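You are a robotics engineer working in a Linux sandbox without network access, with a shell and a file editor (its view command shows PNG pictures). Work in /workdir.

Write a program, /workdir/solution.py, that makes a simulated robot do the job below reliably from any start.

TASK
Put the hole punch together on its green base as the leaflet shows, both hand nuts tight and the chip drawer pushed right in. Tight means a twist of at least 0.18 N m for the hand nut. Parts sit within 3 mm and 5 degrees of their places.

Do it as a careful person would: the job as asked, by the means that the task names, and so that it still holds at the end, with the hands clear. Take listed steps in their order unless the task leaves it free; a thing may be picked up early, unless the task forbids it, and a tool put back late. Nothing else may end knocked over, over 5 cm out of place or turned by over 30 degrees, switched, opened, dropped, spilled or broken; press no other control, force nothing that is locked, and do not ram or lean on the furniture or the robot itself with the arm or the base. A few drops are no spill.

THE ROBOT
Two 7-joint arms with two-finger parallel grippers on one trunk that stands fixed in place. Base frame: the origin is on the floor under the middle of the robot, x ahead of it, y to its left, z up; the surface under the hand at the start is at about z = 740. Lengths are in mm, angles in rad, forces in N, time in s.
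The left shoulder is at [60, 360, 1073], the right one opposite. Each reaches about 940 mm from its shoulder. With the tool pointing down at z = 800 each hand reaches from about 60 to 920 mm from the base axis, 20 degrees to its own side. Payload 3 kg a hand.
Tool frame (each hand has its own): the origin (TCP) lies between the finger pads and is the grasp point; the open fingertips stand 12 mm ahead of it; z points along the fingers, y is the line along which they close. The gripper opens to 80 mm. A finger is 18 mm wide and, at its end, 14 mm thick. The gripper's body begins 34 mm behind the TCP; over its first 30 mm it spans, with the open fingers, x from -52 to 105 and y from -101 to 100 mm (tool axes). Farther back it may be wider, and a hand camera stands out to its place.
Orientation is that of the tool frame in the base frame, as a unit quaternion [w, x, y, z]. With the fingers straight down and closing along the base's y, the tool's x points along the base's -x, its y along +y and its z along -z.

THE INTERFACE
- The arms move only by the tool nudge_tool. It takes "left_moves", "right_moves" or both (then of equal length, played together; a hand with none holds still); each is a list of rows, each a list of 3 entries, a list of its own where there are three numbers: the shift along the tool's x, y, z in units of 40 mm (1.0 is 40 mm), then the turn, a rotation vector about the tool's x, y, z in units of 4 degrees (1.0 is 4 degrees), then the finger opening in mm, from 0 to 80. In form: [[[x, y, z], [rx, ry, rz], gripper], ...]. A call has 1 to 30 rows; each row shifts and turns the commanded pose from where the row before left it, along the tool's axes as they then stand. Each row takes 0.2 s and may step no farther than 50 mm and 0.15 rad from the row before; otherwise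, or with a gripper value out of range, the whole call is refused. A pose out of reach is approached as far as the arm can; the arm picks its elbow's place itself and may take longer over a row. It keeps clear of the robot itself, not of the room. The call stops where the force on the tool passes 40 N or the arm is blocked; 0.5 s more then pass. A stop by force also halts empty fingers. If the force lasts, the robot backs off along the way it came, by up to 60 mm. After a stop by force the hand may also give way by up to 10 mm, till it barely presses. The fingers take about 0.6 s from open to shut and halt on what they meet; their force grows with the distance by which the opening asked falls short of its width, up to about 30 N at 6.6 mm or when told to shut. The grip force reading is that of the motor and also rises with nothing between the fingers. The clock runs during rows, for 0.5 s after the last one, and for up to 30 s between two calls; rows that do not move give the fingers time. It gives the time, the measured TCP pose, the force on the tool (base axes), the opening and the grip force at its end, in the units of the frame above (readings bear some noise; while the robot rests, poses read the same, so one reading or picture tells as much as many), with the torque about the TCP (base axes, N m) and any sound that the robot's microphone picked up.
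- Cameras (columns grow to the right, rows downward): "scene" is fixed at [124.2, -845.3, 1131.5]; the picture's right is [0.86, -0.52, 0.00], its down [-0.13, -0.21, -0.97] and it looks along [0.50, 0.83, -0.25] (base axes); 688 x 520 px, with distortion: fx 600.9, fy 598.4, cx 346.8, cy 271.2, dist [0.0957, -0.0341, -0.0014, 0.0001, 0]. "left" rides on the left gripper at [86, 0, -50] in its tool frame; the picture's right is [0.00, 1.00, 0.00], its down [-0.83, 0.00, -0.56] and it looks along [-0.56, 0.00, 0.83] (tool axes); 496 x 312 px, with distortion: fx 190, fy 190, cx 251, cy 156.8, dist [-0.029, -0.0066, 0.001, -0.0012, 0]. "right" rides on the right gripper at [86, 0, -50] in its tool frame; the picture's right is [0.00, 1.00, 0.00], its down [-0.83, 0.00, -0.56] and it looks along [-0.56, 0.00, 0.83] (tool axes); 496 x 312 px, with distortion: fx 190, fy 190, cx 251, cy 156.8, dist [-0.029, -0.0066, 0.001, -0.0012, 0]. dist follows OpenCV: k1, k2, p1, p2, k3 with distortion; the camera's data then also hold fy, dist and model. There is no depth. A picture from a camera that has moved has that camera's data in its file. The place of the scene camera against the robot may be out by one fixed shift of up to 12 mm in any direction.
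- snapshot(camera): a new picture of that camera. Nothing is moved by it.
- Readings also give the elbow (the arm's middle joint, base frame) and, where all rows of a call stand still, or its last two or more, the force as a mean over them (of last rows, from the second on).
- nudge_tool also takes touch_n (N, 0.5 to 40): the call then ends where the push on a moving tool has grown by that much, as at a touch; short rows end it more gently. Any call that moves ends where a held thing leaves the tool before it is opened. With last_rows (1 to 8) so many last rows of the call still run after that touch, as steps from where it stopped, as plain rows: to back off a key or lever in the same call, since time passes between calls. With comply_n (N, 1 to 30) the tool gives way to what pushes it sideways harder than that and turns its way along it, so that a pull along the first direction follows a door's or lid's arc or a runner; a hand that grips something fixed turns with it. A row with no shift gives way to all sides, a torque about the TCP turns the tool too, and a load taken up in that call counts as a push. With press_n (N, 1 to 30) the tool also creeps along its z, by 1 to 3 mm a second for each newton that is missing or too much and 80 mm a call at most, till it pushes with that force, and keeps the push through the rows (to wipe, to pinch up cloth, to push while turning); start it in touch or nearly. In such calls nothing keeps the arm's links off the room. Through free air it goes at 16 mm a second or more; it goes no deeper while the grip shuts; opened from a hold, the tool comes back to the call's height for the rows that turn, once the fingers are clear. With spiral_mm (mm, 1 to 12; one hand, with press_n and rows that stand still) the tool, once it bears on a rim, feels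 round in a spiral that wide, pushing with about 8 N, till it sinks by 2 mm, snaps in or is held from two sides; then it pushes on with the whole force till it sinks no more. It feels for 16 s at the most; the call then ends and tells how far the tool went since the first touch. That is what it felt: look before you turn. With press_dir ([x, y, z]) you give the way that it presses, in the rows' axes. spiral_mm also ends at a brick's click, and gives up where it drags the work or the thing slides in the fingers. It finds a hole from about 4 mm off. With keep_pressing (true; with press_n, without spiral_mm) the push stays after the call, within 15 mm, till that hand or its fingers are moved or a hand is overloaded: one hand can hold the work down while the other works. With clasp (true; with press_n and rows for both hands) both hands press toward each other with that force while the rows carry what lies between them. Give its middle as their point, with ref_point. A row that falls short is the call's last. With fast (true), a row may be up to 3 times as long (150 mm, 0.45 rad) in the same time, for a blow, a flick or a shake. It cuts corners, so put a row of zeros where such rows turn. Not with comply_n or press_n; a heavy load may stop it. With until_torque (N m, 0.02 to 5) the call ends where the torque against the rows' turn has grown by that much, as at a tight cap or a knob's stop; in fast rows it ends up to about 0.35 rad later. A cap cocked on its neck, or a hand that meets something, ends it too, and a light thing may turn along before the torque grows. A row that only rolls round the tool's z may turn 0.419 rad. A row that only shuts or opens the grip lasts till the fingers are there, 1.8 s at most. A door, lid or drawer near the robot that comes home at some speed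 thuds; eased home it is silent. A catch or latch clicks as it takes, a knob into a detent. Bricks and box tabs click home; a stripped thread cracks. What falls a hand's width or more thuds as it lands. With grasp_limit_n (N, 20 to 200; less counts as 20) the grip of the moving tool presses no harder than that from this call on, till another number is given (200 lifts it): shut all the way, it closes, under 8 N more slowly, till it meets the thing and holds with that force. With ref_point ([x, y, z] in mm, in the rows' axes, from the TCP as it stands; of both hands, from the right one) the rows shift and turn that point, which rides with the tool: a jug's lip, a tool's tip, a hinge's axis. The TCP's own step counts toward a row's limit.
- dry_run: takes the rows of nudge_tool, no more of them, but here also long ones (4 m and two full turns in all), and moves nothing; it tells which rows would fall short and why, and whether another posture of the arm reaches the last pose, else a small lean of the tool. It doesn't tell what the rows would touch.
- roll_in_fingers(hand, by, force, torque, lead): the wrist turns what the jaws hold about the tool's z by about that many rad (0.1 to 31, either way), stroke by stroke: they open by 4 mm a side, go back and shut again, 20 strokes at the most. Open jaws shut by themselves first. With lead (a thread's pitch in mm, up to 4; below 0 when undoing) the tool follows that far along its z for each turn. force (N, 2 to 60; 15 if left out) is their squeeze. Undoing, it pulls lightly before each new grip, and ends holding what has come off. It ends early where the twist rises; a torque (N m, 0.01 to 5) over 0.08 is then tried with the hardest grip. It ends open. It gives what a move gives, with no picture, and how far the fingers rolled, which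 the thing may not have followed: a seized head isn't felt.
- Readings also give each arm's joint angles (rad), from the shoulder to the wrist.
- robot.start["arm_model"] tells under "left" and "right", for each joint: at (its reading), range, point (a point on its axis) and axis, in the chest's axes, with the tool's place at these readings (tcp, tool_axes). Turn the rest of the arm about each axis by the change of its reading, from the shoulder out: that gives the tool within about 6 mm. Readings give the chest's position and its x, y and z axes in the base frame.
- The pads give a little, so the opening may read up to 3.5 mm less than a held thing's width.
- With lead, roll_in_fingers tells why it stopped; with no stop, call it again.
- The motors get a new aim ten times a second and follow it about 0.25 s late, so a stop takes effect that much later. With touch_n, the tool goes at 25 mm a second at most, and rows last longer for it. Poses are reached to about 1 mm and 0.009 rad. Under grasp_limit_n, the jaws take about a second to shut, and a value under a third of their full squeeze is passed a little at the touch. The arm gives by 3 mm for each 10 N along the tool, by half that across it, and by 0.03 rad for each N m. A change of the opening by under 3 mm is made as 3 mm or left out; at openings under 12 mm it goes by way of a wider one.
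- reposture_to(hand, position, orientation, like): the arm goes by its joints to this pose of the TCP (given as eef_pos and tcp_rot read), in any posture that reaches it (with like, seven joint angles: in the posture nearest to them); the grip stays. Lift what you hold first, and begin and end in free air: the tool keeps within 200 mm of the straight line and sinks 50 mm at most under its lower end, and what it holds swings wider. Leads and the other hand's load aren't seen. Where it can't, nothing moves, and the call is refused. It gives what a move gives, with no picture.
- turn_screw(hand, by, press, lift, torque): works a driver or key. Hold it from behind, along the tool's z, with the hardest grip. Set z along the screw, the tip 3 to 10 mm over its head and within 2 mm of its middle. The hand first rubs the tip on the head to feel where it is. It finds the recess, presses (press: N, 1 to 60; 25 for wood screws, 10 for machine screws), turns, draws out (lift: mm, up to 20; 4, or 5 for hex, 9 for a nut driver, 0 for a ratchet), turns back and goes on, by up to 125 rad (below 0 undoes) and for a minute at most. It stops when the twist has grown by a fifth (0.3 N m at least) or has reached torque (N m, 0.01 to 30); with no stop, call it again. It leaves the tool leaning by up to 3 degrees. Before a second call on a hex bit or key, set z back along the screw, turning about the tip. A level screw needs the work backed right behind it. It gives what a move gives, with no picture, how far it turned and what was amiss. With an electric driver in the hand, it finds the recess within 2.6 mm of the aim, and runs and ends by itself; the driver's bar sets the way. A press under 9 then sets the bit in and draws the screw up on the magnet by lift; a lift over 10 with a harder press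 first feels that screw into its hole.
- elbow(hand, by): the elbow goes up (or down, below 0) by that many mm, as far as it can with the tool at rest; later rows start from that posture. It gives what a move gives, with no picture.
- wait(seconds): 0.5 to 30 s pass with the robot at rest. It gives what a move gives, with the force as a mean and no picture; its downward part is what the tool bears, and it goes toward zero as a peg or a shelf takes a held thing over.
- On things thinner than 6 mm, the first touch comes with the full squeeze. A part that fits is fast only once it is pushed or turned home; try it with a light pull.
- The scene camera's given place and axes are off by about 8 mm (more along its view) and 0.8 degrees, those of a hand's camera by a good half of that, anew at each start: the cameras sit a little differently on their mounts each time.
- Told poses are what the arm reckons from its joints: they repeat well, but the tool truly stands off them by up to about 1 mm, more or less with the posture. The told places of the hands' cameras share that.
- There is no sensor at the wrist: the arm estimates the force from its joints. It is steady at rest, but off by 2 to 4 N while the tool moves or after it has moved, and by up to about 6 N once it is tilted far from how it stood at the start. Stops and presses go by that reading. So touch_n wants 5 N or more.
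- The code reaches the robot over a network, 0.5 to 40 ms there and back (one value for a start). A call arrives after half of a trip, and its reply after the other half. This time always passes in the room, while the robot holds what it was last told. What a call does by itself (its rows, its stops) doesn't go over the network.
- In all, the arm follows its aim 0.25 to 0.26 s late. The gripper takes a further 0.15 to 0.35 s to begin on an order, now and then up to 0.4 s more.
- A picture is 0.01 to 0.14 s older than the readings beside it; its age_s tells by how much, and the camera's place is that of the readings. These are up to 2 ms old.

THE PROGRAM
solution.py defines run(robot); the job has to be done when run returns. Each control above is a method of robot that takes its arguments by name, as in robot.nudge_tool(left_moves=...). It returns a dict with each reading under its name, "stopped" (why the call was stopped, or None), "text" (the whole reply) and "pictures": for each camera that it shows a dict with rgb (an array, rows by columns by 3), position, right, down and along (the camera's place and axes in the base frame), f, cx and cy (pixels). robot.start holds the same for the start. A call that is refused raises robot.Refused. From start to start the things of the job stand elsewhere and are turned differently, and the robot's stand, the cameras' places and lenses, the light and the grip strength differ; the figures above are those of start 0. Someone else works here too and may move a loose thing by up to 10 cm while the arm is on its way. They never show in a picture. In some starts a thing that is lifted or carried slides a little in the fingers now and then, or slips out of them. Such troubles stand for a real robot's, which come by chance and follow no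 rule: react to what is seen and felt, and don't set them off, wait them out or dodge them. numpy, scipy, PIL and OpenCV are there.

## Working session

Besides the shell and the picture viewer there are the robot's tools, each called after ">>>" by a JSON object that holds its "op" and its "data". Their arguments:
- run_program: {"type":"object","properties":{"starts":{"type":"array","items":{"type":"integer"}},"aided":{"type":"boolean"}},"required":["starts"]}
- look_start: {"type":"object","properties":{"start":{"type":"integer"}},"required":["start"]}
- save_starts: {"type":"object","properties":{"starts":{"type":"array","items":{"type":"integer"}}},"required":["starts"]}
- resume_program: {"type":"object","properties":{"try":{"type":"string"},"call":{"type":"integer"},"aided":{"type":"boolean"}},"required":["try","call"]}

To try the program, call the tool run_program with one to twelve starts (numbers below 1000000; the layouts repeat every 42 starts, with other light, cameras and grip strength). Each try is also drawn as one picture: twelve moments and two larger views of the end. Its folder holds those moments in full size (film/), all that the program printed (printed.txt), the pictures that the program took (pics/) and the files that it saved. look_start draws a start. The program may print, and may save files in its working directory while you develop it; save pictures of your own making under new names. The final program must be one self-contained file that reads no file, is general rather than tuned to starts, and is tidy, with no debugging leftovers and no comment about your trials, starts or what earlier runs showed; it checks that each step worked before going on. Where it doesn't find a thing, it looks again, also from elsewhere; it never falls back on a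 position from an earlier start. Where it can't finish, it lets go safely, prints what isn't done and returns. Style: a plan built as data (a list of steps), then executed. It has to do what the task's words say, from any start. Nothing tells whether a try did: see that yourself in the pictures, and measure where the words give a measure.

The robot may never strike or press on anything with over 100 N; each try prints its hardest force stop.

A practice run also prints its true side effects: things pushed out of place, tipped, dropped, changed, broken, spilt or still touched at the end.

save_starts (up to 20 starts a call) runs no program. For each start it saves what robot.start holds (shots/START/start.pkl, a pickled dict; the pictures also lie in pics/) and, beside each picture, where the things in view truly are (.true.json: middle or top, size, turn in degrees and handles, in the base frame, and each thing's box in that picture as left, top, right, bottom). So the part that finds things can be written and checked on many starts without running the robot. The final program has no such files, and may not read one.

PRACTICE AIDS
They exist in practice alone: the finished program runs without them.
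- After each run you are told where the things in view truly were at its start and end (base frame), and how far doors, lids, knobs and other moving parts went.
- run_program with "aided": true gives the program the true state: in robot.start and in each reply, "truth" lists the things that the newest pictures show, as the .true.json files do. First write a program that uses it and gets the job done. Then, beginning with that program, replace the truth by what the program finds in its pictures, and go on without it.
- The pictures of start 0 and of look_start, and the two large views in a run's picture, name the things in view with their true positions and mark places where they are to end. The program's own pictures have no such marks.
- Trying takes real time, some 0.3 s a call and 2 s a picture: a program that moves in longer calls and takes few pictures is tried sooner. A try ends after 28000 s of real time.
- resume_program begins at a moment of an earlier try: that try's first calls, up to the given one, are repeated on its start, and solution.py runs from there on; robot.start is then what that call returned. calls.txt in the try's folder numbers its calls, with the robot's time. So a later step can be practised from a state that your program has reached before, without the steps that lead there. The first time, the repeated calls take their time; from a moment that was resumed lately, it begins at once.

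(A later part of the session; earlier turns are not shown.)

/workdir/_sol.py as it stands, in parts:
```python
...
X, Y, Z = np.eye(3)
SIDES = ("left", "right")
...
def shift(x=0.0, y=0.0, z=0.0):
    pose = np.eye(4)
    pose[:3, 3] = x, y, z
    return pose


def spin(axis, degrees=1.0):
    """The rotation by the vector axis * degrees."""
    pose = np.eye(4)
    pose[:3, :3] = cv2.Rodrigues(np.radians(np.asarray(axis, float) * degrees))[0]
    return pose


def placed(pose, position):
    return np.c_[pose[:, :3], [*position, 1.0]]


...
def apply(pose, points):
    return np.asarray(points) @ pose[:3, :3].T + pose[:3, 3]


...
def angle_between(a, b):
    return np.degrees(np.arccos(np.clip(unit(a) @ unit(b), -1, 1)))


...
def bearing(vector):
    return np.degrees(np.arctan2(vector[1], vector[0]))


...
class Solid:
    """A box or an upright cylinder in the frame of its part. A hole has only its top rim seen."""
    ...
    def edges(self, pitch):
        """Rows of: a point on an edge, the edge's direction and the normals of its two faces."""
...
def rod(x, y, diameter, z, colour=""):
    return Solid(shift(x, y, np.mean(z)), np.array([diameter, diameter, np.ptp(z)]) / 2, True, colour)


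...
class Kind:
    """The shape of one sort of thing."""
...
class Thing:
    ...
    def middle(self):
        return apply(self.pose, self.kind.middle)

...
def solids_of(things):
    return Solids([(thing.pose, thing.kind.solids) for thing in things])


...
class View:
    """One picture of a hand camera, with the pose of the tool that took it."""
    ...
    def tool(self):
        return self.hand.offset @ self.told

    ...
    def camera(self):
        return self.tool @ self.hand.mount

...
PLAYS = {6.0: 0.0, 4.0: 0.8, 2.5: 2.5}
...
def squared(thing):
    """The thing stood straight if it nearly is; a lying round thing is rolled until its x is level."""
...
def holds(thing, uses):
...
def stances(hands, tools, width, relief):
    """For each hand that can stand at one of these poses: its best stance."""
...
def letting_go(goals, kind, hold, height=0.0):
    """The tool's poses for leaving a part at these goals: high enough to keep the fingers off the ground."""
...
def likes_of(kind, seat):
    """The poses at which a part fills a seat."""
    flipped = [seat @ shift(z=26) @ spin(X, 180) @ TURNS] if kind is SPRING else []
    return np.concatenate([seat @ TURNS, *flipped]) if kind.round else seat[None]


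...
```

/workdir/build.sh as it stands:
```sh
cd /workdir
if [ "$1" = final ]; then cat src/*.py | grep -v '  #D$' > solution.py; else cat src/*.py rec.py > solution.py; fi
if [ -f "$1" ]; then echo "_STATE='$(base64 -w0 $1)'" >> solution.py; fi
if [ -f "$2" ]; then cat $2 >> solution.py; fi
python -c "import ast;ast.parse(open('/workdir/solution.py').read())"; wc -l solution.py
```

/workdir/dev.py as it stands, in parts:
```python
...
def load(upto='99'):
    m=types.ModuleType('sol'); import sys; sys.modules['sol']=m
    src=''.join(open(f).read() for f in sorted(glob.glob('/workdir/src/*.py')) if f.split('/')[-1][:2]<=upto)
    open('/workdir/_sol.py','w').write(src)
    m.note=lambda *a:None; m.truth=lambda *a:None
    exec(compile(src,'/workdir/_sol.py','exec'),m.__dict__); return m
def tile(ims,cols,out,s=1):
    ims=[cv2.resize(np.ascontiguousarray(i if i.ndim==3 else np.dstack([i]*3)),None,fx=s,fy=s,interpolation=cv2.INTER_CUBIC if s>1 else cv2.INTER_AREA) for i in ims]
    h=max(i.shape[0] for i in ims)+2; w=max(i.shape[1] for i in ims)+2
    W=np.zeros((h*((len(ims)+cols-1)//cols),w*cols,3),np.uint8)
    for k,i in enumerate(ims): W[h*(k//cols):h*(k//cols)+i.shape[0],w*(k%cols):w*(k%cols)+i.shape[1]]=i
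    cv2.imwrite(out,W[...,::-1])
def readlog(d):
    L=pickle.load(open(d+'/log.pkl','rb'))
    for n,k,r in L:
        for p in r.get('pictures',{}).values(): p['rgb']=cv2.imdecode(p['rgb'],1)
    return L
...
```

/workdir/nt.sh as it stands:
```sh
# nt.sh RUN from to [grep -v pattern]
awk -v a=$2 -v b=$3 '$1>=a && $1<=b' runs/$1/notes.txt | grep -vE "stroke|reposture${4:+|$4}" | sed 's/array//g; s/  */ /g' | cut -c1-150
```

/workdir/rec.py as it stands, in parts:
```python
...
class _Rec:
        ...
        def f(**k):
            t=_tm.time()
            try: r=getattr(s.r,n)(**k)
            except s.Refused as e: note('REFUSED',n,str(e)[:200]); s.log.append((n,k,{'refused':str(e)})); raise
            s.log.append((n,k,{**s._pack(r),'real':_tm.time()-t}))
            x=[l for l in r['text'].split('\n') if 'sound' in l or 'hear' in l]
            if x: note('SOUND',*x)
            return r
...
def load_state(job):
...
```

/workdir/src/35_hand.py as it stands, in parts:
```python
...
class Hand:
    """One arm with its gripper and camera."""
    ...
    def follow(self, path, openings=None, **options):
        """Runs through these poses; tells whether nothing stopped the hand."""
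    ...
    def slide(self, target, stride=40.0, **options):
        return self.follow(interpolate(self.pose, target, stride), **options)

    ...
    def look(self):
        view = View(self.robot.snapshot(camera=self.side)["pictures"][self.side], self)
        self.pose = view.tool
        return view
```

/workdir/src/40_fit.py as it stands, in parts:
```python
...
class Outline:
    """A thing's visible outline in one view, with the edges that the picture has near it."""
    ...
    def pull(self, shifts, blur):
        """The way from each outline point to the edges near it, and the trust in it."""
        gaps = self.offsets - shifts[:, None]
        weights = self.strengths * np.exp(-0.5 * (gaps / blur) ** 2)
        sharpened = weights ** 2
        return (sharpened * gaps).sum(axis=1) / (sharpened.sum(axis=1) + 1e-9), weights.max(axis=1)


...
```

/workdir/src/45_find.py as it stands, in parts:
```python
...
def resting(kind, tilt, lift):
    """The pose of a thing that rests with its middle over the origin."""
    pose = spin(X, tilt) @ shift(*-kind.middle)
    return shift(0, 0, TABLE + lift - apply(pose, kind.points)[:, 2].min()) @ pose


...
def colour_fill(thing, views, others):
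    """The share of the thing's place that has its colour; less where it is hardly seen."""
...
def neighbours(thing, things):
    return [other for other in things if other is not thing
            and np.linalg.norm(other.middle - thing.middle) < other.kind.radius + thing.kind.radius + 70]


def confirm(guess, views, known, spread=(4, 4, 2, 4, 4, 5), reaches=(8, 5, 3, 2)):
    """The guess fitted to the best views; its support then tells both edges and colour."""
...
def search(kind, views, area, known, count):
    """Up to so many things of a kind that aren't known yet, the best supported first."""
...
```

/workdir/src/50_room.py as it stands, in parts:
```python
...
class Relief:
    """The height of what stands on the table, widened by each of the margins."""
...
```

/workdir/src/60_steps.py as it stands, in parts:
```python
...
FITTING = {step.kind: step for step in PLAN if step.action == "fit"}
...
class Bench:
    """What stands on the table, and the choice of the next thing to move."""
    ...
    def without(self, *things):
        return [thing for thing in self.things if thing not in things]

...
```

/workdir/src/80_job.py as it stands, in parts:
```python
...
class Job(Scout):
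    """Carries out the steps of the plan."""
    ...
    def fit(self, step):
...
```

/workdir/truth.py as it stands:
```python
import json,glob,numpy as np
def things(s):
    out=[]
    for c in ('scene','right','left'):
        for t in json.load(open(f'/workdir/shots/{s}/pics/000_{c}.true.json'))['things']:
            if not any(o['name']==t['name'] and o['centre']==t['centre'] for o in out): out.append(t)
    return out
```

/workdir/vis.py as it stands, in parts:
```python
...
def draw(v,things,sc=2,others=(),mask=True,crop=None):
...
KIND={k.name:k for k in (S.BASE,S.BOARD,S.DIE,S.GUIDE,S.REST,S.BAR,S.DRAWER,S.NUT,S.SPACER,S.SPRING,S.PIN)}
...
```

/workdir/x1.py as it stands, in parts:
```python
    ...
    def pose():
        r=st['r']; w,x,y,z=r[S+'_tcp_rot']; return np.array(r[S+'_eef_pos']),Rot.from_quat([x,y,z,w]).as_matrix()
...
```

```bash
cd /workdir
sh nt.sh 028_start14 402 460; sed -n '445,456p' runs/028_start14/calls.txt | cut -c1-200
cat > t1.py <<'E'
import dev,pickle,numpy as np,time
S=dev.load(); L=dev.readlog('runs/028_start14')
class R: start=L[0][2]
H=[S.Hand(R,s) for s in S.SIDES]
for bx,by in ((580,0),(730,150),(730,-50)):
  base=S.Thing(S.BASE,S.shift(bx,by,740)@S.spin(S.Z,-90))
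  B=S.Bench(H); B.base=base
  built=[base]+[S.Thing(k,s) for k in (S.DIE,S.SPACER,S.GUIDE,S.NUT,S.SPRING) for s in B.seats(S.FITTING[k])]
  seats=B.seats(S.FITTING[S.PIN])
  pin=S.squared(S.Thing(S.PIN,S.shift(400,0,0)@S.resting(S.PIN,84,0)))
  hs=[h for h in S.holds(pin,('fit',))]
  S.PLAYS[1.3]=4
  for i,nb in ((1,()),(1,(2,)),(1,(0,2)),(0,(1,))):
    rel=S.Relief(built+[S.Thing(S.PIN,seats[j]) for j in nb])
    for drop in (6,10,13,17):
        out=[]
        for h in hs[:8]:
            g=S.stances(H,S.letting_go(S.likes_of(S.PIN,seats[i]),S.PIN,h,drop),14,rel)
            b=min(g.values(),key=lambda s:s.cost,default=None)
            out.append('%4.1f/%2.0f/%2.0f'%(b.cost,b.opening,S.angle_between(b.tool[:3,2],-S.Z)) if b else '    -     ')
        print(bx,by,'seat',i,'nb',nb,'drop',drop,*out)
E
export OMP_NUM_THREADS=1 OPENBLAS_NUM_THREADS=1; python t1.py
```

```text
402 refit spring 0.47 [569.6 47. 803.5] [ 0.1 0. -2.5] tilt 0
402 TRUE [571.0, 47.0, 806.0] est [569.5 47. 806. ] yaw 57.0 tilt 0
402 STEP drop a pin through each spring
402 MOVE pin fit right [ 613.7 -265.7 753.3] -> [569.5 -49. 779. ] w 14 26.0 cost 0 0 0
405 refit pin 0.13 [ 613.2 -268. 753.3] [-0.5 -2.4 0. ] tilt 84
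407 at grip [ 0.5 -0.9 0.3] None
408 width 12.8 [0.9 1. 0.2]
411 in hand 0.12 [0.7 0.7 0.7] [-0.2 -0. 0.2]
411 correction 0.25 [-0.6 0.4 -0.8]
411 off [-0.5 1.2 2. ] 0.8
413 in hand 0.12 [0.8 0.8 0.8] [-0.3 -0. 0.3]
413 correction 0.27 [-0.7 -0.3 -0.7]
413 off [ 0.4 -0.3 -0.5] 0.2
413 TRUE [569.0, -48.0, 848.0] est [568.4 -48.9 847.3] yaw 160.0 tilt 1
414 insert 0 27.0 of 27.0 [ -0.2 1.7 -27. ] [-1.7 0.6 0.1] 
417 refit pin 0.34 [569.1 -48.6 802.4] [-0.4 0.4 -1.1] tilt 1
417 TRUE [569.0, -49.0, 804.0] est [569.5 -49. 803.5] yaw 164.0 tilt 0
417 MOVE pin fit left [ 356.5 -221.6 745.3] -> [569.5 47. 779. ] w 14 26.0 cost 0 1 0
420 refit pin 0.27 [ 356.7 -222. 745.3] [ 0.1 -0.4 -0. ] tilt 84
422 at grip [-0.1 -0.4 0. ] None
423 width 12.8 [-1.5 1.8 2.3]
428 in hand 0.14 [-0.1 -0.7 -0.1] [ 0.6 0. -0.5]
428 correction 0.39 [ 0.2 -1.1 -0.2]
428 off [ 1.6 -1.5 -1. ] 0.8
430 in hand 0.13 [-0.1 -0.5 -0.1] [ 0.4 -0. -0.3]
430 correction 0.40 [ 0.1 -1.3 0. ]
430 off [0.5 0. 0. ] 0.4
430 TRUE [569.0, 45.0, 848.0] est [568.9 45.8 847.5] yaw -15.0 tilt 0
431 insert 0 27.5 of 27.0 [ 0.9 -0.3 -27.5] [-2.5 1.2 2.2] 
434 refit pin 0.16 [569.7 47. 802.7] [ 0.2 0. -0.8] tilt 1
434 TRUE [570.0, 48.0, 804.0] est [569.5 47. 803.5] yaw -16.0 tilt 0
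434 MOVE pin fit left [ 420.4 -227.8 745.3] -> [569.5 -17. 779. ] w 14 26.0 cost 1 2 0
438 refit pin 0.22 [ 419.6 -227.8 745.3] [-0.8 0. 0. ] tilt 84
440 at grip [ 0.5 -0.7 -0.6] None
441 width 12.8 [-3.8 -0.2 0.2]
446 in hand 0.20 [0.5 0.2 0.6] [-0.1 -0. 0. ]
446 correction 0.50 [-0.1 -1.1 -0.3]
446 off [ 1.8 -1.5 0.8] 0.3
448 in hand 0.19 [0.8 0.1 0.8] [ 0.1 0. -0.1]
448 correction 0.46 [-0.2 -0.9 -0. ]
448 off [-0.2 0.6 0.4] 0.4
448 TRUE [570.0, -19.0, 846.0] est [569.5 -18.4 847. ] yaw -4.0 tilt 1
449 insert 0 28.0 of 27.0 [ 1.1 -0.3 -28. ] [-3. 0.6 2. ] 
452 refit pin 0.00 [569.4 -17. 804. ] [-0. -0. 0.5] tilt 0
452 refit pin 0.00 [568.9 -18.6 819.9] [-1.5 0.1 -0.2] tilt 0
452 look_around [570.4 -18.8 820.2]
454 travel True None [569.4 -20.3 904.3] [570.4 -18.8 907.7]
459 refit press bar 0.28 [707.7 -83. 758.9] [ 0.1 -0.2 0.1] tilt 0
459 found pin 1
459 TRUE [569.0, -49.0, 804.0] est [700.9 -82.4 764.4] yaw 164.0 tilt 0
459 MOVE pin fit right [330.1 20.7 742.2] -> [569.5 15. 779. ] w 14 26.0 cost 3 1 0
445 914.1 s nudge_tool
446 914.1 s snapshot
447 915.4 s nudge_tool
448 915.4 s snapshot
449 917.8 s nudge_tool
450 918.9 s nudge_tool
451 920.0 s nudge_tool
452 920.0 s snapshot
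453 924.9 s nudge_tool
454 930.5 s nudge_tool
455 930.5 s snapshot
456 933.7 s nudge_tool
580 0 seat 1 nb () drop 6     -       9.0/19/49     -          -       4.7/26/42     -          -          -     
580 0 seat 1 nb () drop 10     -       8.5/17/49     -          -       2.6/26/42     -          -          -     
580 0 seat 1 nb () drop 13     -       3.8/26/49     -          -       2.5/26/42     -          -          -     
580 0 seat 1 nb () drop 17     -       3.5/26/49     -          -       1.5/26/42     -          -          -     
580 0 seat 1 nb (2,) drop 6     -          -          -          -      11.9/19/42     -          -          -     
580 0 seat 1 nb (2,) drop 10     -       8.5/17/49     -          -       6.9/22/42     -          -          -     
580 0 seat 1 nb (2,) drop 13     -       8.4/17/49     -          -       3.8/22/42     -          -          -     
580 0 seat 1 nb (2,) drop 17     -       3.5/26/49     -          -       1.5/26/42     -          -          -     
580 0 seat 1 nb (0, 2) drop 6     -          -          -          -      11.9/19/42     -          -          -     
580 0 seat 1 nb (0, 2) drop 10     -       8.5/17/49     -          -       7.3/17/42     -          -          -     
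580 0 seat 1 nb (0, 2) drop 13     -       8.4/17/49     -          -       6.0/19/42     -          -          -     
580 0 seat 1 nb (0, 2) drop 17     -       3.5/26/49     -          -       1.5/26/42     -          -          -     
580 0 seat 0 nb (1,) drop 6     -       3.4/26/49     -          -       3.4/26/42  3.4/26/56     -       7.5/26/63
580 0 seat 0 nb (1,) drop 10     -       0.4/26/49     -          -       0.4/26/42  0.4/26/56     -       0.5/26/63
580 0 seat 0 nb (1,) drop 13     -       0.4/26/49     -          -       0.4/26/42  0.4/26/56     -       0.5/26/63
580 0 seat 0 nb (1,) drop 17     -       0.4/26/49     -          -       0.4/26/42  0.4/26/56     -       0.5/26/63
730 150 seat 1 nb () drop 6     -       2.1/26/49     -          -       1.3/26/42  8.1/19/56     -      10.7/26/63
730 150 seat 1 nb () drop 10     -       0.5/26/49     -          -       0.3/26/42  0.8/26/56     -       2.2/26/63
730 150 seat 1 nb () drop 13     -       0.5/26/49     -          -       0.3/26/42  0.8/26/56     -       2.1/26/63
730 150 seat 1 nb () drop 17     -       0.5/26/49     -          -       0.3/26/42  0.7/26/56     -       2.0/26/63
730 150 seat 1 nb (2,) drop 6     -      12.0/17/49     -          -       9.9/19/42 14.5/17/56     -      15.9/17/63
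730 150 seat 1 nb (2,) drop 10     -       3.9/22/49     -          -       5.4/17/42  6.3/19/56     -       9.9/17/63
730 150 seat 1 nb (2,) drop 13     -       2.9/22/49     -          -       2.4/22/42  2.4/26/56     -       4.7/26/63
730 150 seat 1 nb (2,) drop 17     -       1.0/26/49     -          -       0.3/26/42  2.4/26/56     -       3.6/26/63
730 150 seat 1 nb (0, 2) drop 6     -      12.0/17/49     -          -       9.9/19/42     -          -          -     
730 150 seat 1 nb (0, 2) drop 10     -       5.3/17/49     -          -       5.4/17/42  6.3/19/56     -          -     
730 150 seat 1 nb (0, 2) drop 13     -       2.9/22/49     -          -       3.3/26/42  2.4/26/56     -       4.7/26/63
730 150 seat 1 nb (0, 2) drop 17     -       1.0/26/49     -          -       0.3/26/42  2.4/26/56     -       3.6/26/63
730 150 seat 0 nb (1,) drop 6     -       3.3/26/49     -          -       3.2/26/42  3.3/26/56     -       7.3/26/63
730 150 seat 0 nb (1,) drop 10     -       0.3/26/49     -          -       0.2/26/42  0.3/26/56     -       0.3/26/63
730 150 seat 0 nb (1,) drop 13     -       0.3/26/49     -          -       0.2/26/42  0.3/26/56     -       0.3/26/63
730 150 seat 0 nb (1,) drop 17     -       0.3/26/49     -          -       0.2/26/42  0.3/26/56     -       0.3/26/63
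730 -50 seat 1 nb () drop 6     -       3.4/26/49     -          -       2.0/26/42  7.7/19/56     -      12.3/19/63
730 -50 seat 1 nb () drop 10     -       0.2/26/49     -          -       0.2/26/42  2.2/26/56     -       2.8/26/63
730 -50 seat 1 nb () drop 13     -       0.2/26/49     -          -       0.2/26/42  2.2/26/56     -       2.8/26/63
730 -50 seat 1 nb () drop 17     -       0.3/26/49     -          -       0.2/26/42  2.2/26/56     -       2.8/26/63
730 -50 seat 1 nb (2,) drop 6     -      11.2/17/49     -          -       9.6/19/42 14.3/17/56     -          -     
730 -50 seat 1 nb (2,) drop 10     -       3.8/22/49     -          -       4.4/22/42  6.3/19/56     -      13.8/17/63
730 -50 seat 1 nb (2,) drop 13     -       2.9/26/49     -          -       1.4/22/42  3.6/26/56     -      13.8/17/63
730 -50 seat 1 nb (2,) drop 17     -       1.9/26/49     -          -       0.5/26/42  3.2/26/56     -      13.8/17/63
730 -50 seat 1 nb (0, 2) drop 6     -      11.2/17/49     -          -       9.6/19/42     -          -          -     
730 -50 seat 1 nb (0, 2) drop 10     -       5.1/17/49     -          -       5.1/17/42  6.3/19/56     -      13.8/17/63
730 -50 seat 1 nb (0, 2) drop 13     -       4.1/22/49     -          -       3.9/26/42  3.6/26/56     -      13.8/17/63
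730 -50 seat 1 nb (0, 2) drop 17     -       2.3/26/49     -          -       0.9/26/42  3.5/26/56     -      13.8/17/63
730 -50 seat 0 nb (1,) drop 6     -       3.3/26/49     -          -       3.2/26/42  3.3/26/56     -       7.3/26/63
730 -50 seat 0 nb (1,) drop 10     -       0.3/26/49     -          -       0.2/26/42  0.3/26/56     -       0.3/26/63
730 -50 seat 0 nb (1,) drop 13     -       0.2/26/49     -          -       0.1/26/42  0.3/26/56     -       0.3/26/63
730 -50 seat 0 nb (1,) drop 17     -       0.2/26/49     -          -       0.1/26/42  0.3/26/56     -       0.3/26/63
```

```bash
cd /workdir && cat > x3.py <<'E'
def _run(robot):
    job=Job([Hand(robot,s) for s in SIDES]); load_state(job)
    hand=job.hands[0]; hand.opening=0.
    def show(tag):
        r=robot.snapshot(camera='left'); c=np.array([570,-17,815])
        T=[min([t for t in r['truth'] if t['name']==n],key=lambda t:np.linalg.norm(t['centre']-c-[0,0,z])) for n,z in (('punch pin',10),('return spring',-9))]
        print(tag,'| hand',hand.pose[:3,3]-start[:3,3],hand.force,'pin',T[0]['centre'],T[0]['tilt'],'spring',T[1]['centre'],T[1]['tilt'],str(hand.stopped)[-130:-90] if hand.stopped else None)
    hand.look(); start=hand.pose
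    print(start.round(2))
    for off in [(0,0),(0,1.6),(0,3.2),(0,4.2),(1.5,1.6),(-2,1.6),(0,-1)]:
        s=shift(*off)@start
        hand.follow([shift(z=3)@s,s,s]); show('start %s'%(off,))
        ok=hand.follow([shift(z=-d)@s for d in (2,4,6,13,18,23,28,33,33)],touch_n=8); show('  down %s'%ok)
        if not ok:
            hand.follow([hand.pose],press_n=6,spiral_mm=3,press_dir=(-Z@hand.pose[:3,:3]).tolist()); print(hand.stopped); show('  spiral')
        hand.slide(placed(hand.pose,[*hand.pose[:2,3],start[2,3]+3]),5)
E
sh build.sh runs/028_start14/state_434.pkl x3.py
```

```text
1775 solution.py
```

>>> {"op": "resume_program", "data": {"try": "028_start14", "call": 447, "aided": true}}

```text
start 14: the program ran to its end; ended at 980 s after 44 calls; force stops 0; side effects: w punch pin1 is still touched; picture: runs/030_start14/film.png
truly, at the start (base frame, mm): die plate middle [489.0, 156.0, 751.0], turned 9.0 degrees; guide block middle [410.0, -30.0, 775.0], turned -109.0 degrees; brass spacer middle [488.0, -289.0, 758.0], turned -93.0 degrees; brass spacer middle [532.0, -292.0, 758.0], turned -93.0 degrees; return spring middle [528.0, -107.0, 753.0], turned 84.0 degrees; punch pin middle [357.0, -221.0, 745.0], turned 161.0 degrees; return spring middle [674.0, -190.0, 753.0], turned -111.0 degrees; punch pin middle [420.0, -227.0, 745.0], turned -96.0 degrees; return spring middle [634.0, 49.0, 753.0], turned -38.0 degrees; punch pin middle [692.0, 96.0, 745.0], turned -172.0 degrees; return spring middle [834.0, -322.0, 753.0], turned -21.0 degrees; punch pin middle [615.0, -266.0, 753.0], turned 43.0 degrees; press bar middle [708.0, -82.0, 759.0], turned -95.0 degrees; chip drawer middle [543.0, -440.0, 748.0], turned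 58.0 degrees; hand nut middle [576.0, -294.0, 756.0], turned -93.0 degrees; hand nut middle [778.0, -286.0, 748.0], turned 4.0 degrees
truly, at the end (base frame, mm): die plate middle [580.0, 0.0, 771.0], turned -90.0 degrees; guide block middle [580.0, -1.0, 814.0], turned -90.0 degrees; return spring middle [570.0, -49.0, 806.0], turned -54.0 degrees; punch pin middle [570.0, 48.0, 804.0], turned -16.0 degrees; return spring middle [570.0, 15.0, 806.0], turned -82.0 degrees; punch pin middle [570.0, -23.0, 853.0], turned 2.0 degrees; return spring middle [569.0, -17.0, 806.0], turned 33.0 degrees; punch pin middle [329.0, 23.0, 745.0], turned -122.0 degrees; return spring middle [570.0, 47.0, 806.0], turned 67.0 degrees; punch pin middle [569.0, -49.0, 804.0], turned 164.0 degrees; press bar middle [708.0, -82.0, 759.0], turned -95.0 degrees; chip drawer middle [543.0, -440.0, 748.0], turned 58.0 degrees; hand nut middle [592.0, -78.0, 805.0], turned 11.0 degrees; hand nut middle [592.0, 78.0, 805.0], turned 29.0 degrees; slat rest middle [483.0, 193.0, 744.0], turned 9.0 degrees; parts board middle [557.0, -248.0, 754.0], turned -93.0 degrees
-0.   -0.7 868.6]
 [  0.    0.    0.    1. ]]
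start (0, 0) | hand [ 1.  -0.2 -0.5] [-2.5  1.2 -0.2] pin [570.0, -19.0, 846.0] 1 spring [569.0, -18.0, 806.0] 0 None
  down False | hand [  0.   -0.  -29.6] [-3.3  1.7  1.9] pin [569.0, -19.0, 817.0] 1 spring [569.0, -18.0, 806.0] 0 the force on the tool changed by as much
stopped in row 1 (left hand): it sank and bears again, or is held from two sides; the commanded pose is now the measured one
  spiral | hand [  1.5   1.8 -36.8] [-3.   1.4  2.5] pin [570.0, -17.0, 810.0] 1 spring [570.0, -17.0, 806.0] 0 stopped in row 1 (left hand): it s
start (0, 1.6) | hand [ 0.2  1.7 -0.1] [-2.6  2.4  0.9] pin [568.0, -17.0, 847.0] 2 spring [570.0, -17.0, 806.0] 0 None
  down True | hand [  0.1   1.1 -30. ] [-3.8  1.6  6.5] pin [569.0, -18.0, 817.0] 2 spring [569.0, -17.0, 806.0] 0 None
start (0, 3.2) | hand [0.7 3.3 0.3] [-1.9  1.6  0.2] pin [569.0, -15.0, 847.0] 2 spring [569.0, -17.0, 806.0] 0 None
  down False | hand [  0.1   2.8 -30.3] [-2.8  2.5  1.8] pin [569.0, -16.0, 817.0] 1 spring [569.0, -16.0, 806.0] 0 the force on the tool changed by as much
stopped in row 1 (left hand): it sank and bears again, or is held from two sides; the commanded pose is now the measured one
  spiral | hand [  0.3   2.8 -37.5] [-3.4  1.5  1.5] pin [569.0, -16.0, 810.0] 1 spring [569.0, -16.0, 806.0] 0 stopped in row 1 (left hand): it s
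start (0, 4.2) | hand [-0.3  4.3 -0. ] [-2.6  1.   1.2] pin [569.0, -15.0, 847.0] 1 spring [569.0, -16.0, 806.0] 0 None
  down True | hand [  0.4   4.4 -32.6] [-1.7  0.4  1.5] pin [570.0, -15.0, 815.0] 2 spring [569.0, -16.0, 806.0] 0 None
start (1.5, 1.6) | hand [2.2 1.4 0.2] [-2.1  1.4  0. ] pin [571.0, -18.0, 848.0] 2 spring [569.0, -16.0, 806.0] 0 None
  down False | hand [ 1.4  1.7 -4.9] [-2.7  1.7  0.6] pin [571.0, -20.0, 843.0] 9 spring [569.0, -16.0, 806.0] 1 the force on the tool changed by as much
None
  spiral | hand [  0.5   2.8 -31.2] [-4.1  1.1  5.8] pin [570.0, -19.0, 821.0] 11 spring [569.0, -14.0, 807.0] 11 None
start (-2, 1.6) | hand [-1.6  1.5  0.1] [-2.4  2.1  0.4] pin [568.0, -21.0, 852.0] 11 spring [569.0, -17.0, 806.0] 0 None
  down True | hand [ -2.3   0.9 -31.3] [-2.9  0.9  4.5] pin [568.0, -21.0, 821.0] 11 spring [569.0, -15.0, 806.0] 8 None
start (0, -1) | hand [ 0.2 -1.1  0.9] [-2.3  3.4  0.7] pin [570.0, -23.0, 853.0] 11 spring [569.0, -17.0, 806.0] 0 None
  down True | hand [  0.4  -1.4 -31.3] [-3.6  1.1  5. ] pin [570.0, -24.0, 821.0] 11 spring [569.0, -16.0, 806.0] 2 None
```

```bash
cd /workdir
cat pl.py stuck.py; grep -n STUCK pl.txt | cut -c1-260; grep -c "left the tool" runs/028_*/notes.txt; grep SOUND runs/028_*/notes.txt | cut -c1-150
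```

```text
from vis import *
globals().update({k:v for k,v in S.__dict__.items() if k[0]!='_'})
def one(s):
    L=dev.readlog(glob.glob(f'runs/*_start{4200+s}')[0]); r=R(); r.start=L[0][2]; B=Bench([Hand(r,k) for k in SIDES])
    B.things=scene(s); B.base=b=B.things[0]; out=[]; t0=time.time()
    for t in B.things:
        if t.kind.name=='clutter': t.kind=Kind('tray',[box(*np.outer(np.maximum(t.kind.solids[0].half[:2]*2-i,10),[-.5,.5]),(0,h)) for i,h in ((6,8),(44,33))],pitch=30)
    def do(t,w,fits,tag=''):
        B.things.remove(t); B.things.append(Thing(t.kind,w.goal))
        if fits: B.seated.append(B.things[-1]); B.things[-1].pose=min(B.seats(FITTING[t.kind]),key=lambda x:np.linalg.norm((x-w.goal)[:2,3]))
        if not fits or cost_of(w)>6: out.append('%s%s%s(%.0f+%.0f+%.0f)'%(tag,'' if fits else '%s%d '%(w.hold.use[0].upper(),w.hold.width),t.kind.name[:3],w.hold.cost,w.take.cost,w.give.cost))
    for step in PLAN:
        if step.action=='make_room':
            for t in B.loose(NUT,SPRING,PIN,BAR,DRAWER):
                w=B.early_move(t)
                if w: do(t,w,False,'e')
        for tries in range(12 if step.kind else 0):
            if not B.free_seats(step) or not B.loose(step.kind): break
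            m=B.next_move(step)
            if m: do(*m); continue
            t=B.loose(step.kind)[0]; B.things.remove(t)
            pickle.dump(([(k.kind.name,k.pose,k.kind.solids) for k in [t]+B.things]),open(f'v/stuck_{s}_{len(out)}.pkl','wb'))
            out.append('STUCK %s %s'%(t.kind.name,np.round(apply(inverse(b.pose),t.middle)))); B.things.append(Thing(t.kind,B.free_seats(step)[0])); B.seated.append(B.things[-1])
    print(s,'%.0fs'%(time.time()-t0),*out,sep='; ',flush=True)
if __name__=='__main__':
    from multiprocessing import Pool
    cv2.setNumThreads(1)
    Pool(2).map(one,[int(a) for a in sys.argv[1:]] or range(42),1)
from vis import *
globals().update({k:v for k,v in S.__dict__.items() if k[0]!='_'})
def loadk(f): return [Thing(KIND.get(n) or Kind(n,so,pitch=30),p) for n,p,so in pickle.load(open(f,'rb'))]
def top(K,t,r,sc,label):
    h=Relief(K).tops[...,0]-740; own=Relief([t]).tops[...,0]-740
    im=cv2.applyColorMap(np.uint8(np.sqrt(h.clip(0,120)/120)*255),cv2.COLORMAP_VIRIDIS)[...,::-1].copy(); im[own>0]=(255,80,80)
    c=(t.middle[:2]-Relief.LOW).astype(int); im=cv2.getRectSubPix(im,(2*r,2*r),(float(c[1]),float(c[0])))[::-1,::-1]
    im=cv2.resize(im,None,fx=sc,fy=sc,interpolation=cv2.INTER_AREA); cv2.putText(im,label,(2,12),0,.45,(255,255,255)); return im
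if __name__=='__main__':
    ims=[]; names=sys.argv[3:]
    for f in sorted(glob.glob('v/stuck_*'),key=lambda f:int(f.split('_')[1])):
        K=loadk(f)
        if K[0].kind.name.split()[0] in names: ims.append(top(K[1:],K[0],int(sys.argv[1]),float(sys.argv[2]),f[8:-4]))
    dev.tile(ims,1400//(ims[0].shape[1]+2),'v/a.png')
1:0; 15s; eL14 pin(1+2+0); spr(3+0+3); STUCK pin [-13.  56.   5.]
6:6; 22s; eL50 pin(3+0+0); eL14 pin(0+7+0); STUCK pin [97. 63.  5.]
10:9; 16s; eL12 spr(2+1+0); eL14 pin(0+0+0); eF14 pin(0+0+0); pin(1+3+3); STUCK pin [-120.   -0.    5.]
11:10; 14s; eL14 pin(0+0+0); STUCK pin [119.   6.   5.]
27:27; 19s; die(3+4+0); eF14 pin(0+0+0); STUCK pin [-61. -51.   7.]
29:29; 14s; eL50 pin(3+0+0); STUCK pin [119.  62.   7.]
35:34; 22s; eF14 pin(0+0+0); eL14 pin(0+1+0); eF14 pin(0+1+0); D44 gui(0+1+1); spr(3+3+1); STUCK spring [164.  13.   5.]; pin(3+3+1)
41:41; 20s; eL12 spr(2+3+0); eL50 pin(4+2+0); eF14 pin(0+0+0); STUCK pin [-51.  53.   5.]
runs/028_start1/notes.txt:0
runs/028_start11/notes.txt:2
runs/028_start14/notes.txt:0
runs/028_start17/notes.txt:0
runs/028_start22/notes.txt:0
runs/028_start5/notes.txt:0
runs/028_start11/notes.txt:406 SOUND heard: thud
runs/028_start11/notes.txt:481 SOUND heard: thud
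runs/028_start14/notes.txt:470 SOUND heard: thud
```

```bash
cd /workdir && export OMP_NUM_THREADS=1 OPENBLAS_NUM_THREADS=1; rm -f v/stuck_*; python pl.py 0 6 9 10 27 29 34 41 && python stuck.py 85 2 pin spring; grep -n "left the tool\|SOUND" runs/028_start11/notes.txt runs/028_start1/notes.txt | cut -c1-200
```

```text
0; 15s; eL14 pin(1+2+0); spr(0+0+7); spr(3+0+4); STUCK pin [-13.  56.   5.]
6; 27s; eL50 pin(3+0+0); eL14 pin(0+7+0); spr(0+0+7); spr(4+1+3); STUCK pin [97. 63.  5.]
9; 26s; eL12 spr(2+1+0); eL14 pin(0+0+0); eF14 pin(0+0+0); spr(3+0+4); F12 spr(1+1+0); spr(0+0+7); pin(1+3+3); STUCK pin [-120.   -0.    5.]
10; 15s; eL14 pin(0+0+0); spr(3+0+4); spr(0+0+7); STUCK pin [119.   6.   5.]
29; 14s; eL50 pin(3+0+0); spr(0+0+7); spr(4+0+3); STUCK pin [119.  62.   7.]
27; 15s; die(3+4+0); eF14 pin(0+0+0); spr(0+0+7); spr(3+0+4); STUCK pin [-61. -51.   7.]
41; 17s; eL12 spr(2+3+0); eL50 pin(4+2+0); eF14 pin(0+0+0); spr(0+0+7); spr(3+0+4); STUCK pin [-51.  53.   5.]
34; 28s; eF14 pin(0+0+0); eL14 pin(0+1+0); eF14 pin(0+1+0); D44 gui(0+1+1); spr(3+3+4); STUCK spring [164.  13.   5.]; pin(3+3+1)
runs/028_start11/notes.txt:282:406 SOUND heard: thud
runs/028_start11/notes.txt:283:406 travel False stopped (left hand): the held thing left the tool; the commanded pose is now the measured one [ 509.6  191.1 1000.7] [480.5 249.7 787.5]
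runs/028_start11/notes.txt:321:481 SOUND heard: thud
runs/028_start11/notes.txt:322:481 travel False stopped in row 8 (left hand): the held thing left the tool; the commanded pose is now the measured one [479.4 228.5 872.3] [620.7  66.3 827.5]
```

View /workdir/v/a.png

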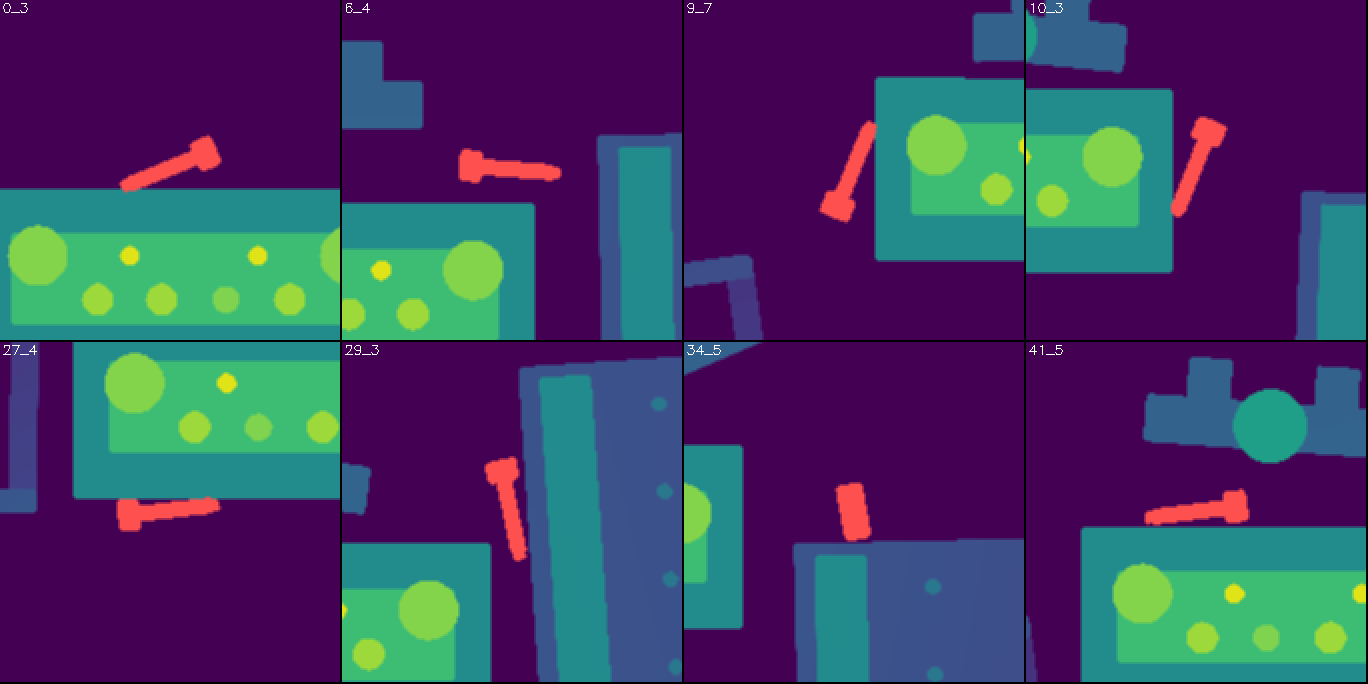

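```bash
cd /workdir && cat > rv.py <<'E'
from vis import *
import re,os
globals().update({k:v for k,v in S.__dict__.items() if k[0]!='_'})
class Run:
    def __init__(s,name):
        s.d='runs/'+name; s.L=dev.readlog(s.d); r=R(); r.start=s.L[0][2]
        for side in SIDES:
            if side not in r.start['pictures']: r.start['pictures'][side]=next(x[2]['pictures'][x[1]['camera']] for x in s.L if x[0]=='snapshot')
        s.H={k:Hand(r,k) for k in SIDES}
        for k,c in pickle.load(open(s.d+'/cal.pkl','rb')).items(): s.H[k].offset,s.H[k].mount,s.H[k].table_tint=c
        s.states=sorted(int(f[6:-4]) for f in os.listdir(s.d) if f.startswith('state_'))
        s.notes=[(int(l.split()[0]),l) for l in open(s.d+'/notes.txt') if l[0].isdigit()]
    def view(s,i):
        while s.L[i][0]!='snapshot': i-=1
        c=s.L[i][1]['camera']; h=s.H[c]
        h.width=next(x[2][c+'_width'] for x in s.L[i::-1] if c+'_width' in x[2])
        return View(s.L[i][2]['pictures'][c],h)
    def job(s,i):
        st=pickle.load(open(s.d+'/state_%d.pkl'%max(n for n in s.states if n<=i),'rb')); j=Job(list(s.H.values()))
        for n,p,seated,so in st['things']:
            t=Thing(KIND.get(n) or Kind(n,[Solid(*x) for x in so],pitch=30),p); j.things.append(t)
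            if seated: j.seated.append(t)
            if n=='base': j.base=t
        return j
    def true(s,i): return s.L[i][2].get('truth',[])
    def hovers(s,kind):
        out=[]
        for (n,l),(m,k) in zip(s.notes,s.notes[1:]):
            if 'MOVE '+kind in l:
                m=next(m for m,k in s.notes if m>n and 'refit' in k)
                p=np.array(re.search(r'\[(.*?)\]',l)[1].split(),float); j=s.job(n)
                t=min([t for t in j.things if t.kind.name==kind],key=lambda t:np.linalg.norm(t.middle-p)); out.append((m,t,j.without(t)))
        return out
E
cat > t2.py <<'E'
from rv import *
ims=[]
for name in ('028_start22','028_start14','028_start11'):
    r=Run(name)
    for kind in ('spring','pin'):
        for m,t,o in r.hovers(kind)[-4:-1]:
            v=r.view(m); f=confirm(t,[v],o,(2,2,.7,2,2,4))
            print(name,m,kind,'%.2f fill %.2f'%(f.support,colour_fill(f,[v],o)),f.middle-t.middle,'%.0f'%f.tilt)
            ims.append(draw(v,[f],3 if kind=='spring' else 2,o,False,230))
dev.tile(ims,6,'v/a.png')
E
export OMP_NUM_THREADS=1 OPENBLAS_NUM_THREADS=1; python t2.py
```

```text
028_start22 374 spring 0.66 fill 0.89 [-0.32 -0.27 -0.18] 3
028_start22 397 spring 0.69 fill 0.89 [ 0.35  0.33 -0.29] 3
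028_start22 423 spring 0.69 fill 0.89 [ 0.35  0.03 -0.38] 3
028_start22 451 pin 0.42 fill 0.89 [-0.04 -0.3   0.04] 82
028_start22 468 pin 0.40 fill 0.90 [ 0.26 -0.41 -0.23] 84
028_start22 486 pin 0.35 fill 0.88 [-0.04 -1.65 -0.76] 81
028_start14 325 spring 0.62 fill 0.88 [-0.29 -0.27 -0.01] 0
028_start14 345 spring 0.59 fill 0.88 [-0.12 -0.07 -0.69] 3
028_start14 358 spring 0.64 fill 0.89 [ 2.99  1.2  -0.07] 1
028_start14 420 pin 0.31 fill 0.90 [ 0.1  -0.29 -1.13] 83
028_start14 438 pin 0.27 fill 0.85 [-0.52 -0.01 -0.75] 81
028_start14 461 pin 0.39 fill 0.88 [-1.86  1.6  -0.34] 84
028_start11 548 spring 0.69 fill 0.91 [ 0.49 -0.12 -0.18] 2
028_start11 563 spring 0.62 fill 0.87 [ 0.28  0.32 -0.21] 3
028_start11 579 spring 0.64 fill 0.87 [ 0.37 -0.23  0.06] 2
028_start11 91 pin 0.52 fill 0.92 [ 0.89  0.13 -0.36] 86
```

View /workdir/v/a.png

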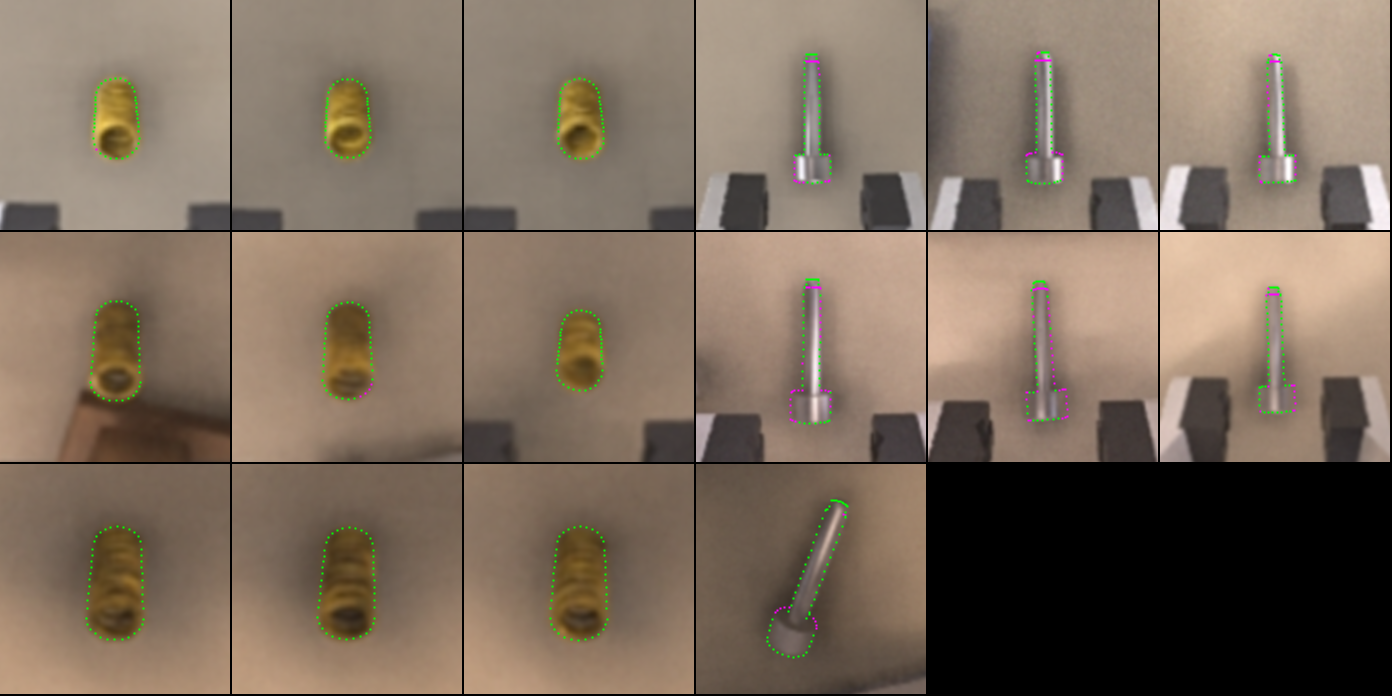

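```bash
cd /workdir && cat > t3.py <<'E'
from rv import *
D={'spring':[],'pin':[]}
for name in ('028_start22','028_start14','028_start11','028_start5','028_start1','027_start22'):
    try: r=Run(name)
    except Exception as e: print(name,e); continue
    if not r.states: continue
    for kind in D:
        for m,t,o in r.hovers(kind):
            v=r.view(m); f=confirm(t,[v],o,(2,2,.7,2,2,4))
            if f.support>.12 and abs(f.tilt-(84 if kind=='pin' else 0))<8:
                tl=t.kind.lies[0]; z=apply(resting(t.kind,tl,8 if f.middle[2]>(757 if kind=='spring' else 750) else 0),t.kind.middle)[2]
                ax=f.pose[:3,2]; p=spin(Z,bearing(ax)+90)@spin(X,tl)@shift(*-t.kind.middle); D[kind].append((v,shift(*f.middle[:2],z)@p,neighbours(f,o)))
print({k:len(v) for k,v in D.items()})
def ev(k,data):
    a=[fit(Thing(k,p),[v],o,(2,2,.1,.05,.05,3),(5,3,2)) for v,p,o in data]
    b=[fit(x,[v],o,(2,2,.7,2,2,4),(3,2)) for x,(v,p,o) in zip(a,data)]
    return '%.3f free %.3f dz %.2f tilt %.1f'%(np.mean([x.support for x in a]),np.mean([x.support for x in b]),np.mean([y.pose[2,3]-x.pose[2,3] for x,y in zip(a,b)]),np.mean([y.tilt for y in b]))
for d,z0,z1 in [(11.6,0,26),(11.2,0,26),(12,0,26),(11.6,0,25.4),(11.6,.6,26),(11.6,.6,25.4),(11.6,-.6,25.4),(11.6,0,24.8),(11.2,0,25.4),(11.6,-.6,26)]:
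    print(d,z0,z1,ev(Kind('s',[rod(0,0,d,(z0,z1),'yellow')],pitch=2.5),D['spring']))
for dh,ds,h0,h1,tip in [(14,6,40,49,(3,4.4,0)),(13.4,6,40,49,(3,4.4,0)),(14,5.5,40,49,(3,4.4,0)),(14,6,40,48.5,(3,4.4,0)),(14,6,41,49,(3,4.4,0)),(14,6,39,49,(3,4.4,0)),(14,6,40,49,(1.5,4.4,0)),(14,6,40,49,(3,5.2,0)),(14,6,40,49,(3,4.4,1)),(14,6,40,49,(3,4.4,-1)),(14,6,40,49,None),(14,5.5,40,49,None)]:
    so=[rod(0,0,dh,(h0,h1),'steel'),rod(0,0,ds,(tip[0] if tip else 0.3,h0),'steel')]+([rod(0,0,tip[1],(tip[2],tip[0]),'steel')] if tip else [])
    print(dh,ds,h0,h1,tip,ev(Kind('p',so,pitch=2.5),D['pin']))
E
export OMP_NUM_THREADS=1 OPENBLAS_NUM_THREADS=1; python t3.py
```

```text
027_start22 [Errno 2] No such file or directory: 'runs/027_start22/log.pkl'
{'spring': 30, 'pin': 17}
11.6 0 26 0.656 free 0.805 dz -0.53 tilt 2.9
11.2 0 26 0.724 free 0.807 dz -0.06 tilt 2.2
12 0 26 0.569 free 0.740 dz -0.97 tilt 3.7
11.6 0 25.4 0.729 free 0.811 dz -0.38 tilt 1.8
11.6 0.6 26 0.696 free 0.804 dz -0.49 tilt 2.1
11.6 0.6 25.4 0.767 free 0.811 dz -0.31 tilt 1.2
11.6 -0.6 25.4 0.681 free 0.809 dz -0.43 tilt 2.6
11.6 0 24.8 0.791 free 0.815 dz -0.21 tilt 0.9
11.2 0 25.4 0.783 free 0.811 dz 0.08 tilt 1.2
11.6 -0.6 26 0.629 free 0.801 dz -0.57 tilt 3.6
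14 6 40 49 (3, 4.4, 0) 0.436 free 0.470 dz -0.78 tilt 83.2
13.4 6 40 49 (3, 4.4, 0) 0.454 free 0.484 dz -0.70 tilt 83.4
14 5.5 40 49 (3, 4.4, 0) 0.438 free 0.471 dz -0.55 tilt 83.5
14 6 40 48.5 (3, 4.4, 0) 0.457 free 0.480 dz -0.42 tilt 83.7
14 6 41 49 (3, 4.4, 0) 0.451 free 0.481 dz -0.76 tilt 83.5
14 6 39 49 (3, 4.4, 0) 0.424 free 0.447 dz -0.50 tilt 84.0
14 6 40 49 (1.5, 4.4, 0) 0.459 free 0.488 dz -0.49 tilt 83.8
14 6 40 49 (3, 5.2, 0) 0.425 free 0.460 dz -0.82 tilt 83.3
14 6 40 49 (3, 4.4, 1) 0.460 free 0.479 dz -0.10 tilt 84.1
14 6 40 49 (3, 4.4, -1) 0.413 free 0.442 dz -0.61 tilt 83.6
14 6 40 49 None 0.452 free 0.487 dz -0.66 tilt 83.4
14 5.5 40 49 None 0.461 free 0.499 dz -0.43 tilt 83.7
```

```bash
cd /workdir && sed -i '/^for d,z0,z1/,$d' t3.py && cat >> t3.py <<'E'
def mk(p):
    dh,ds,h0,h1,t0,t1,dt=p
    return Kind('p',[rod(0,0,dh,(h0,h1),'steel'),rod(0,0,ds,(t1,h0),'steel'),rod(0,0,dt,(t0,t1),'steel')],pitch=2.5)
def res(k,data):
    rows=[]
    for v,p,o in data:
        f=fit(Thing(k,p),[v],o,(2,2,.1,.05,.05,3),(5,3,2)); ol=Outline(v,k,f.pose,solids_of(o),3); g,w=ol.pull(np.zeros(len(ol.points)),1.0)
        mm=np.linalg.norm(apply(f.pose,ol.points)-v.camera[:3,3],axis=1)/190
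        ax=np.abs(k.edges[ol.kept,1,2])>.9
        rows+= [(z,a,gg*m,ww) for z,a,gg,m,ww in zip(ol.points[:,2],ax,g,mm,w)]
    rows=np.array(rows); out=[]
    def grp(n,m): out.append('%s %.2f (n%d w%.2f)'%(n,np.average(rows[m,2],weights=rows[m,3]+1e-9),m.sum(),rows[m,3].mean())) if m.any() else 0
    for z in np.unique(rows[rows[:,1]==0,0].round(2)): grp('rim%.1f'%z,(rows[:,1]==0)&(abs(rows[:,0]-z)<.01))
    for a,b in ((0,4),(4,12),(12,25),(25,40),(40,50)): grp('side%d'%a,(rows[:,1]==1)&(rows[:,0]>=a)&(rows[:,0]<b))
    print(*out,sep='; ')
for p in [(14,6,40,49,0,3,4.4),(13.6,5.7,40.3,48.8,.6,1.6,4.4)]: print(p,ev(mk(p),D['pin'])); res(mk(p),D['pin'])
for d,z0,z1 in [(11.3,.5,25.4),(11.3,.3,25.7)]:
    k=Kind('s',[rod(0,0,d,(z0,z1),'yellow')],pitch=2.5); print(ev(k,D['spring'])); res(k,D['spring'])
E
export OMP_NUM_THREADS=1 OPENBLAS_NUM_THREADS=1; python t3.py
```

```text
027_start22 [Errno 2] No such file or directory: 'runs/027_start22/log.pkl'
{'spring': 30, 'pin': 17}
(14, 6, 40, 49, 0, 3, 4.4) 0.436 free 0.470 dz -0.78 tilt 83.2
rim0.0 -0.17 (n188 w0.58); rim3.0 -0.00 (n167 w0.29); rim40.0 -0.28 (n169 w0.33); rim49.0 -0.45 (n182 w0.42); side0 0.21 (n31 w0.64); side4 -0.14 (n98 w0.72); side12 -0.14 (n170 w0.73); side25 -0.12 (n193 w0.74); side40 -0.30 (n99 w0.42)
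(13.6, 5.7, 40.3, 48.8, 0.6, 1.6, 4.4) 0.501 free 0.521 dz -0.01 tilt 83.8
rim0.6 -0.06 (n189 w0.68); rim1.6 0.10 (n177 w0.53); rim40.3 -0.28 (n169 w0.32); rim48.8 -0.12 (n182 w0.54); side0 0.07 (n30 w0.60); side4 -0.08 (n130 w0.73); side12 -0.05 (n170 w0.74); side25 -0.01 (n193 w0.76); side40 -0.23 (n97 w0.47)
0.799 free 0.818 dz 0.01 tilt 0.8
rim0.5 -0.06 (n320 w0.85); rim25.4 -0.08 (n377 w0.83); side0 0.05 (n56 w0.86); side4 0.06 (n168 w0.87); side12 0.06 (n289 w0.87)
0.771 free 0.818 dz -0.08 tilt 1.5
rim0.3 -0.17 (n320 w0.83); rim25.7 -0.17 (n377 w0.80); side0 0.04 (n56 w0.86); side4 0.05 (n224 w0.87); side12 0.06 (n289 w0.87)
```

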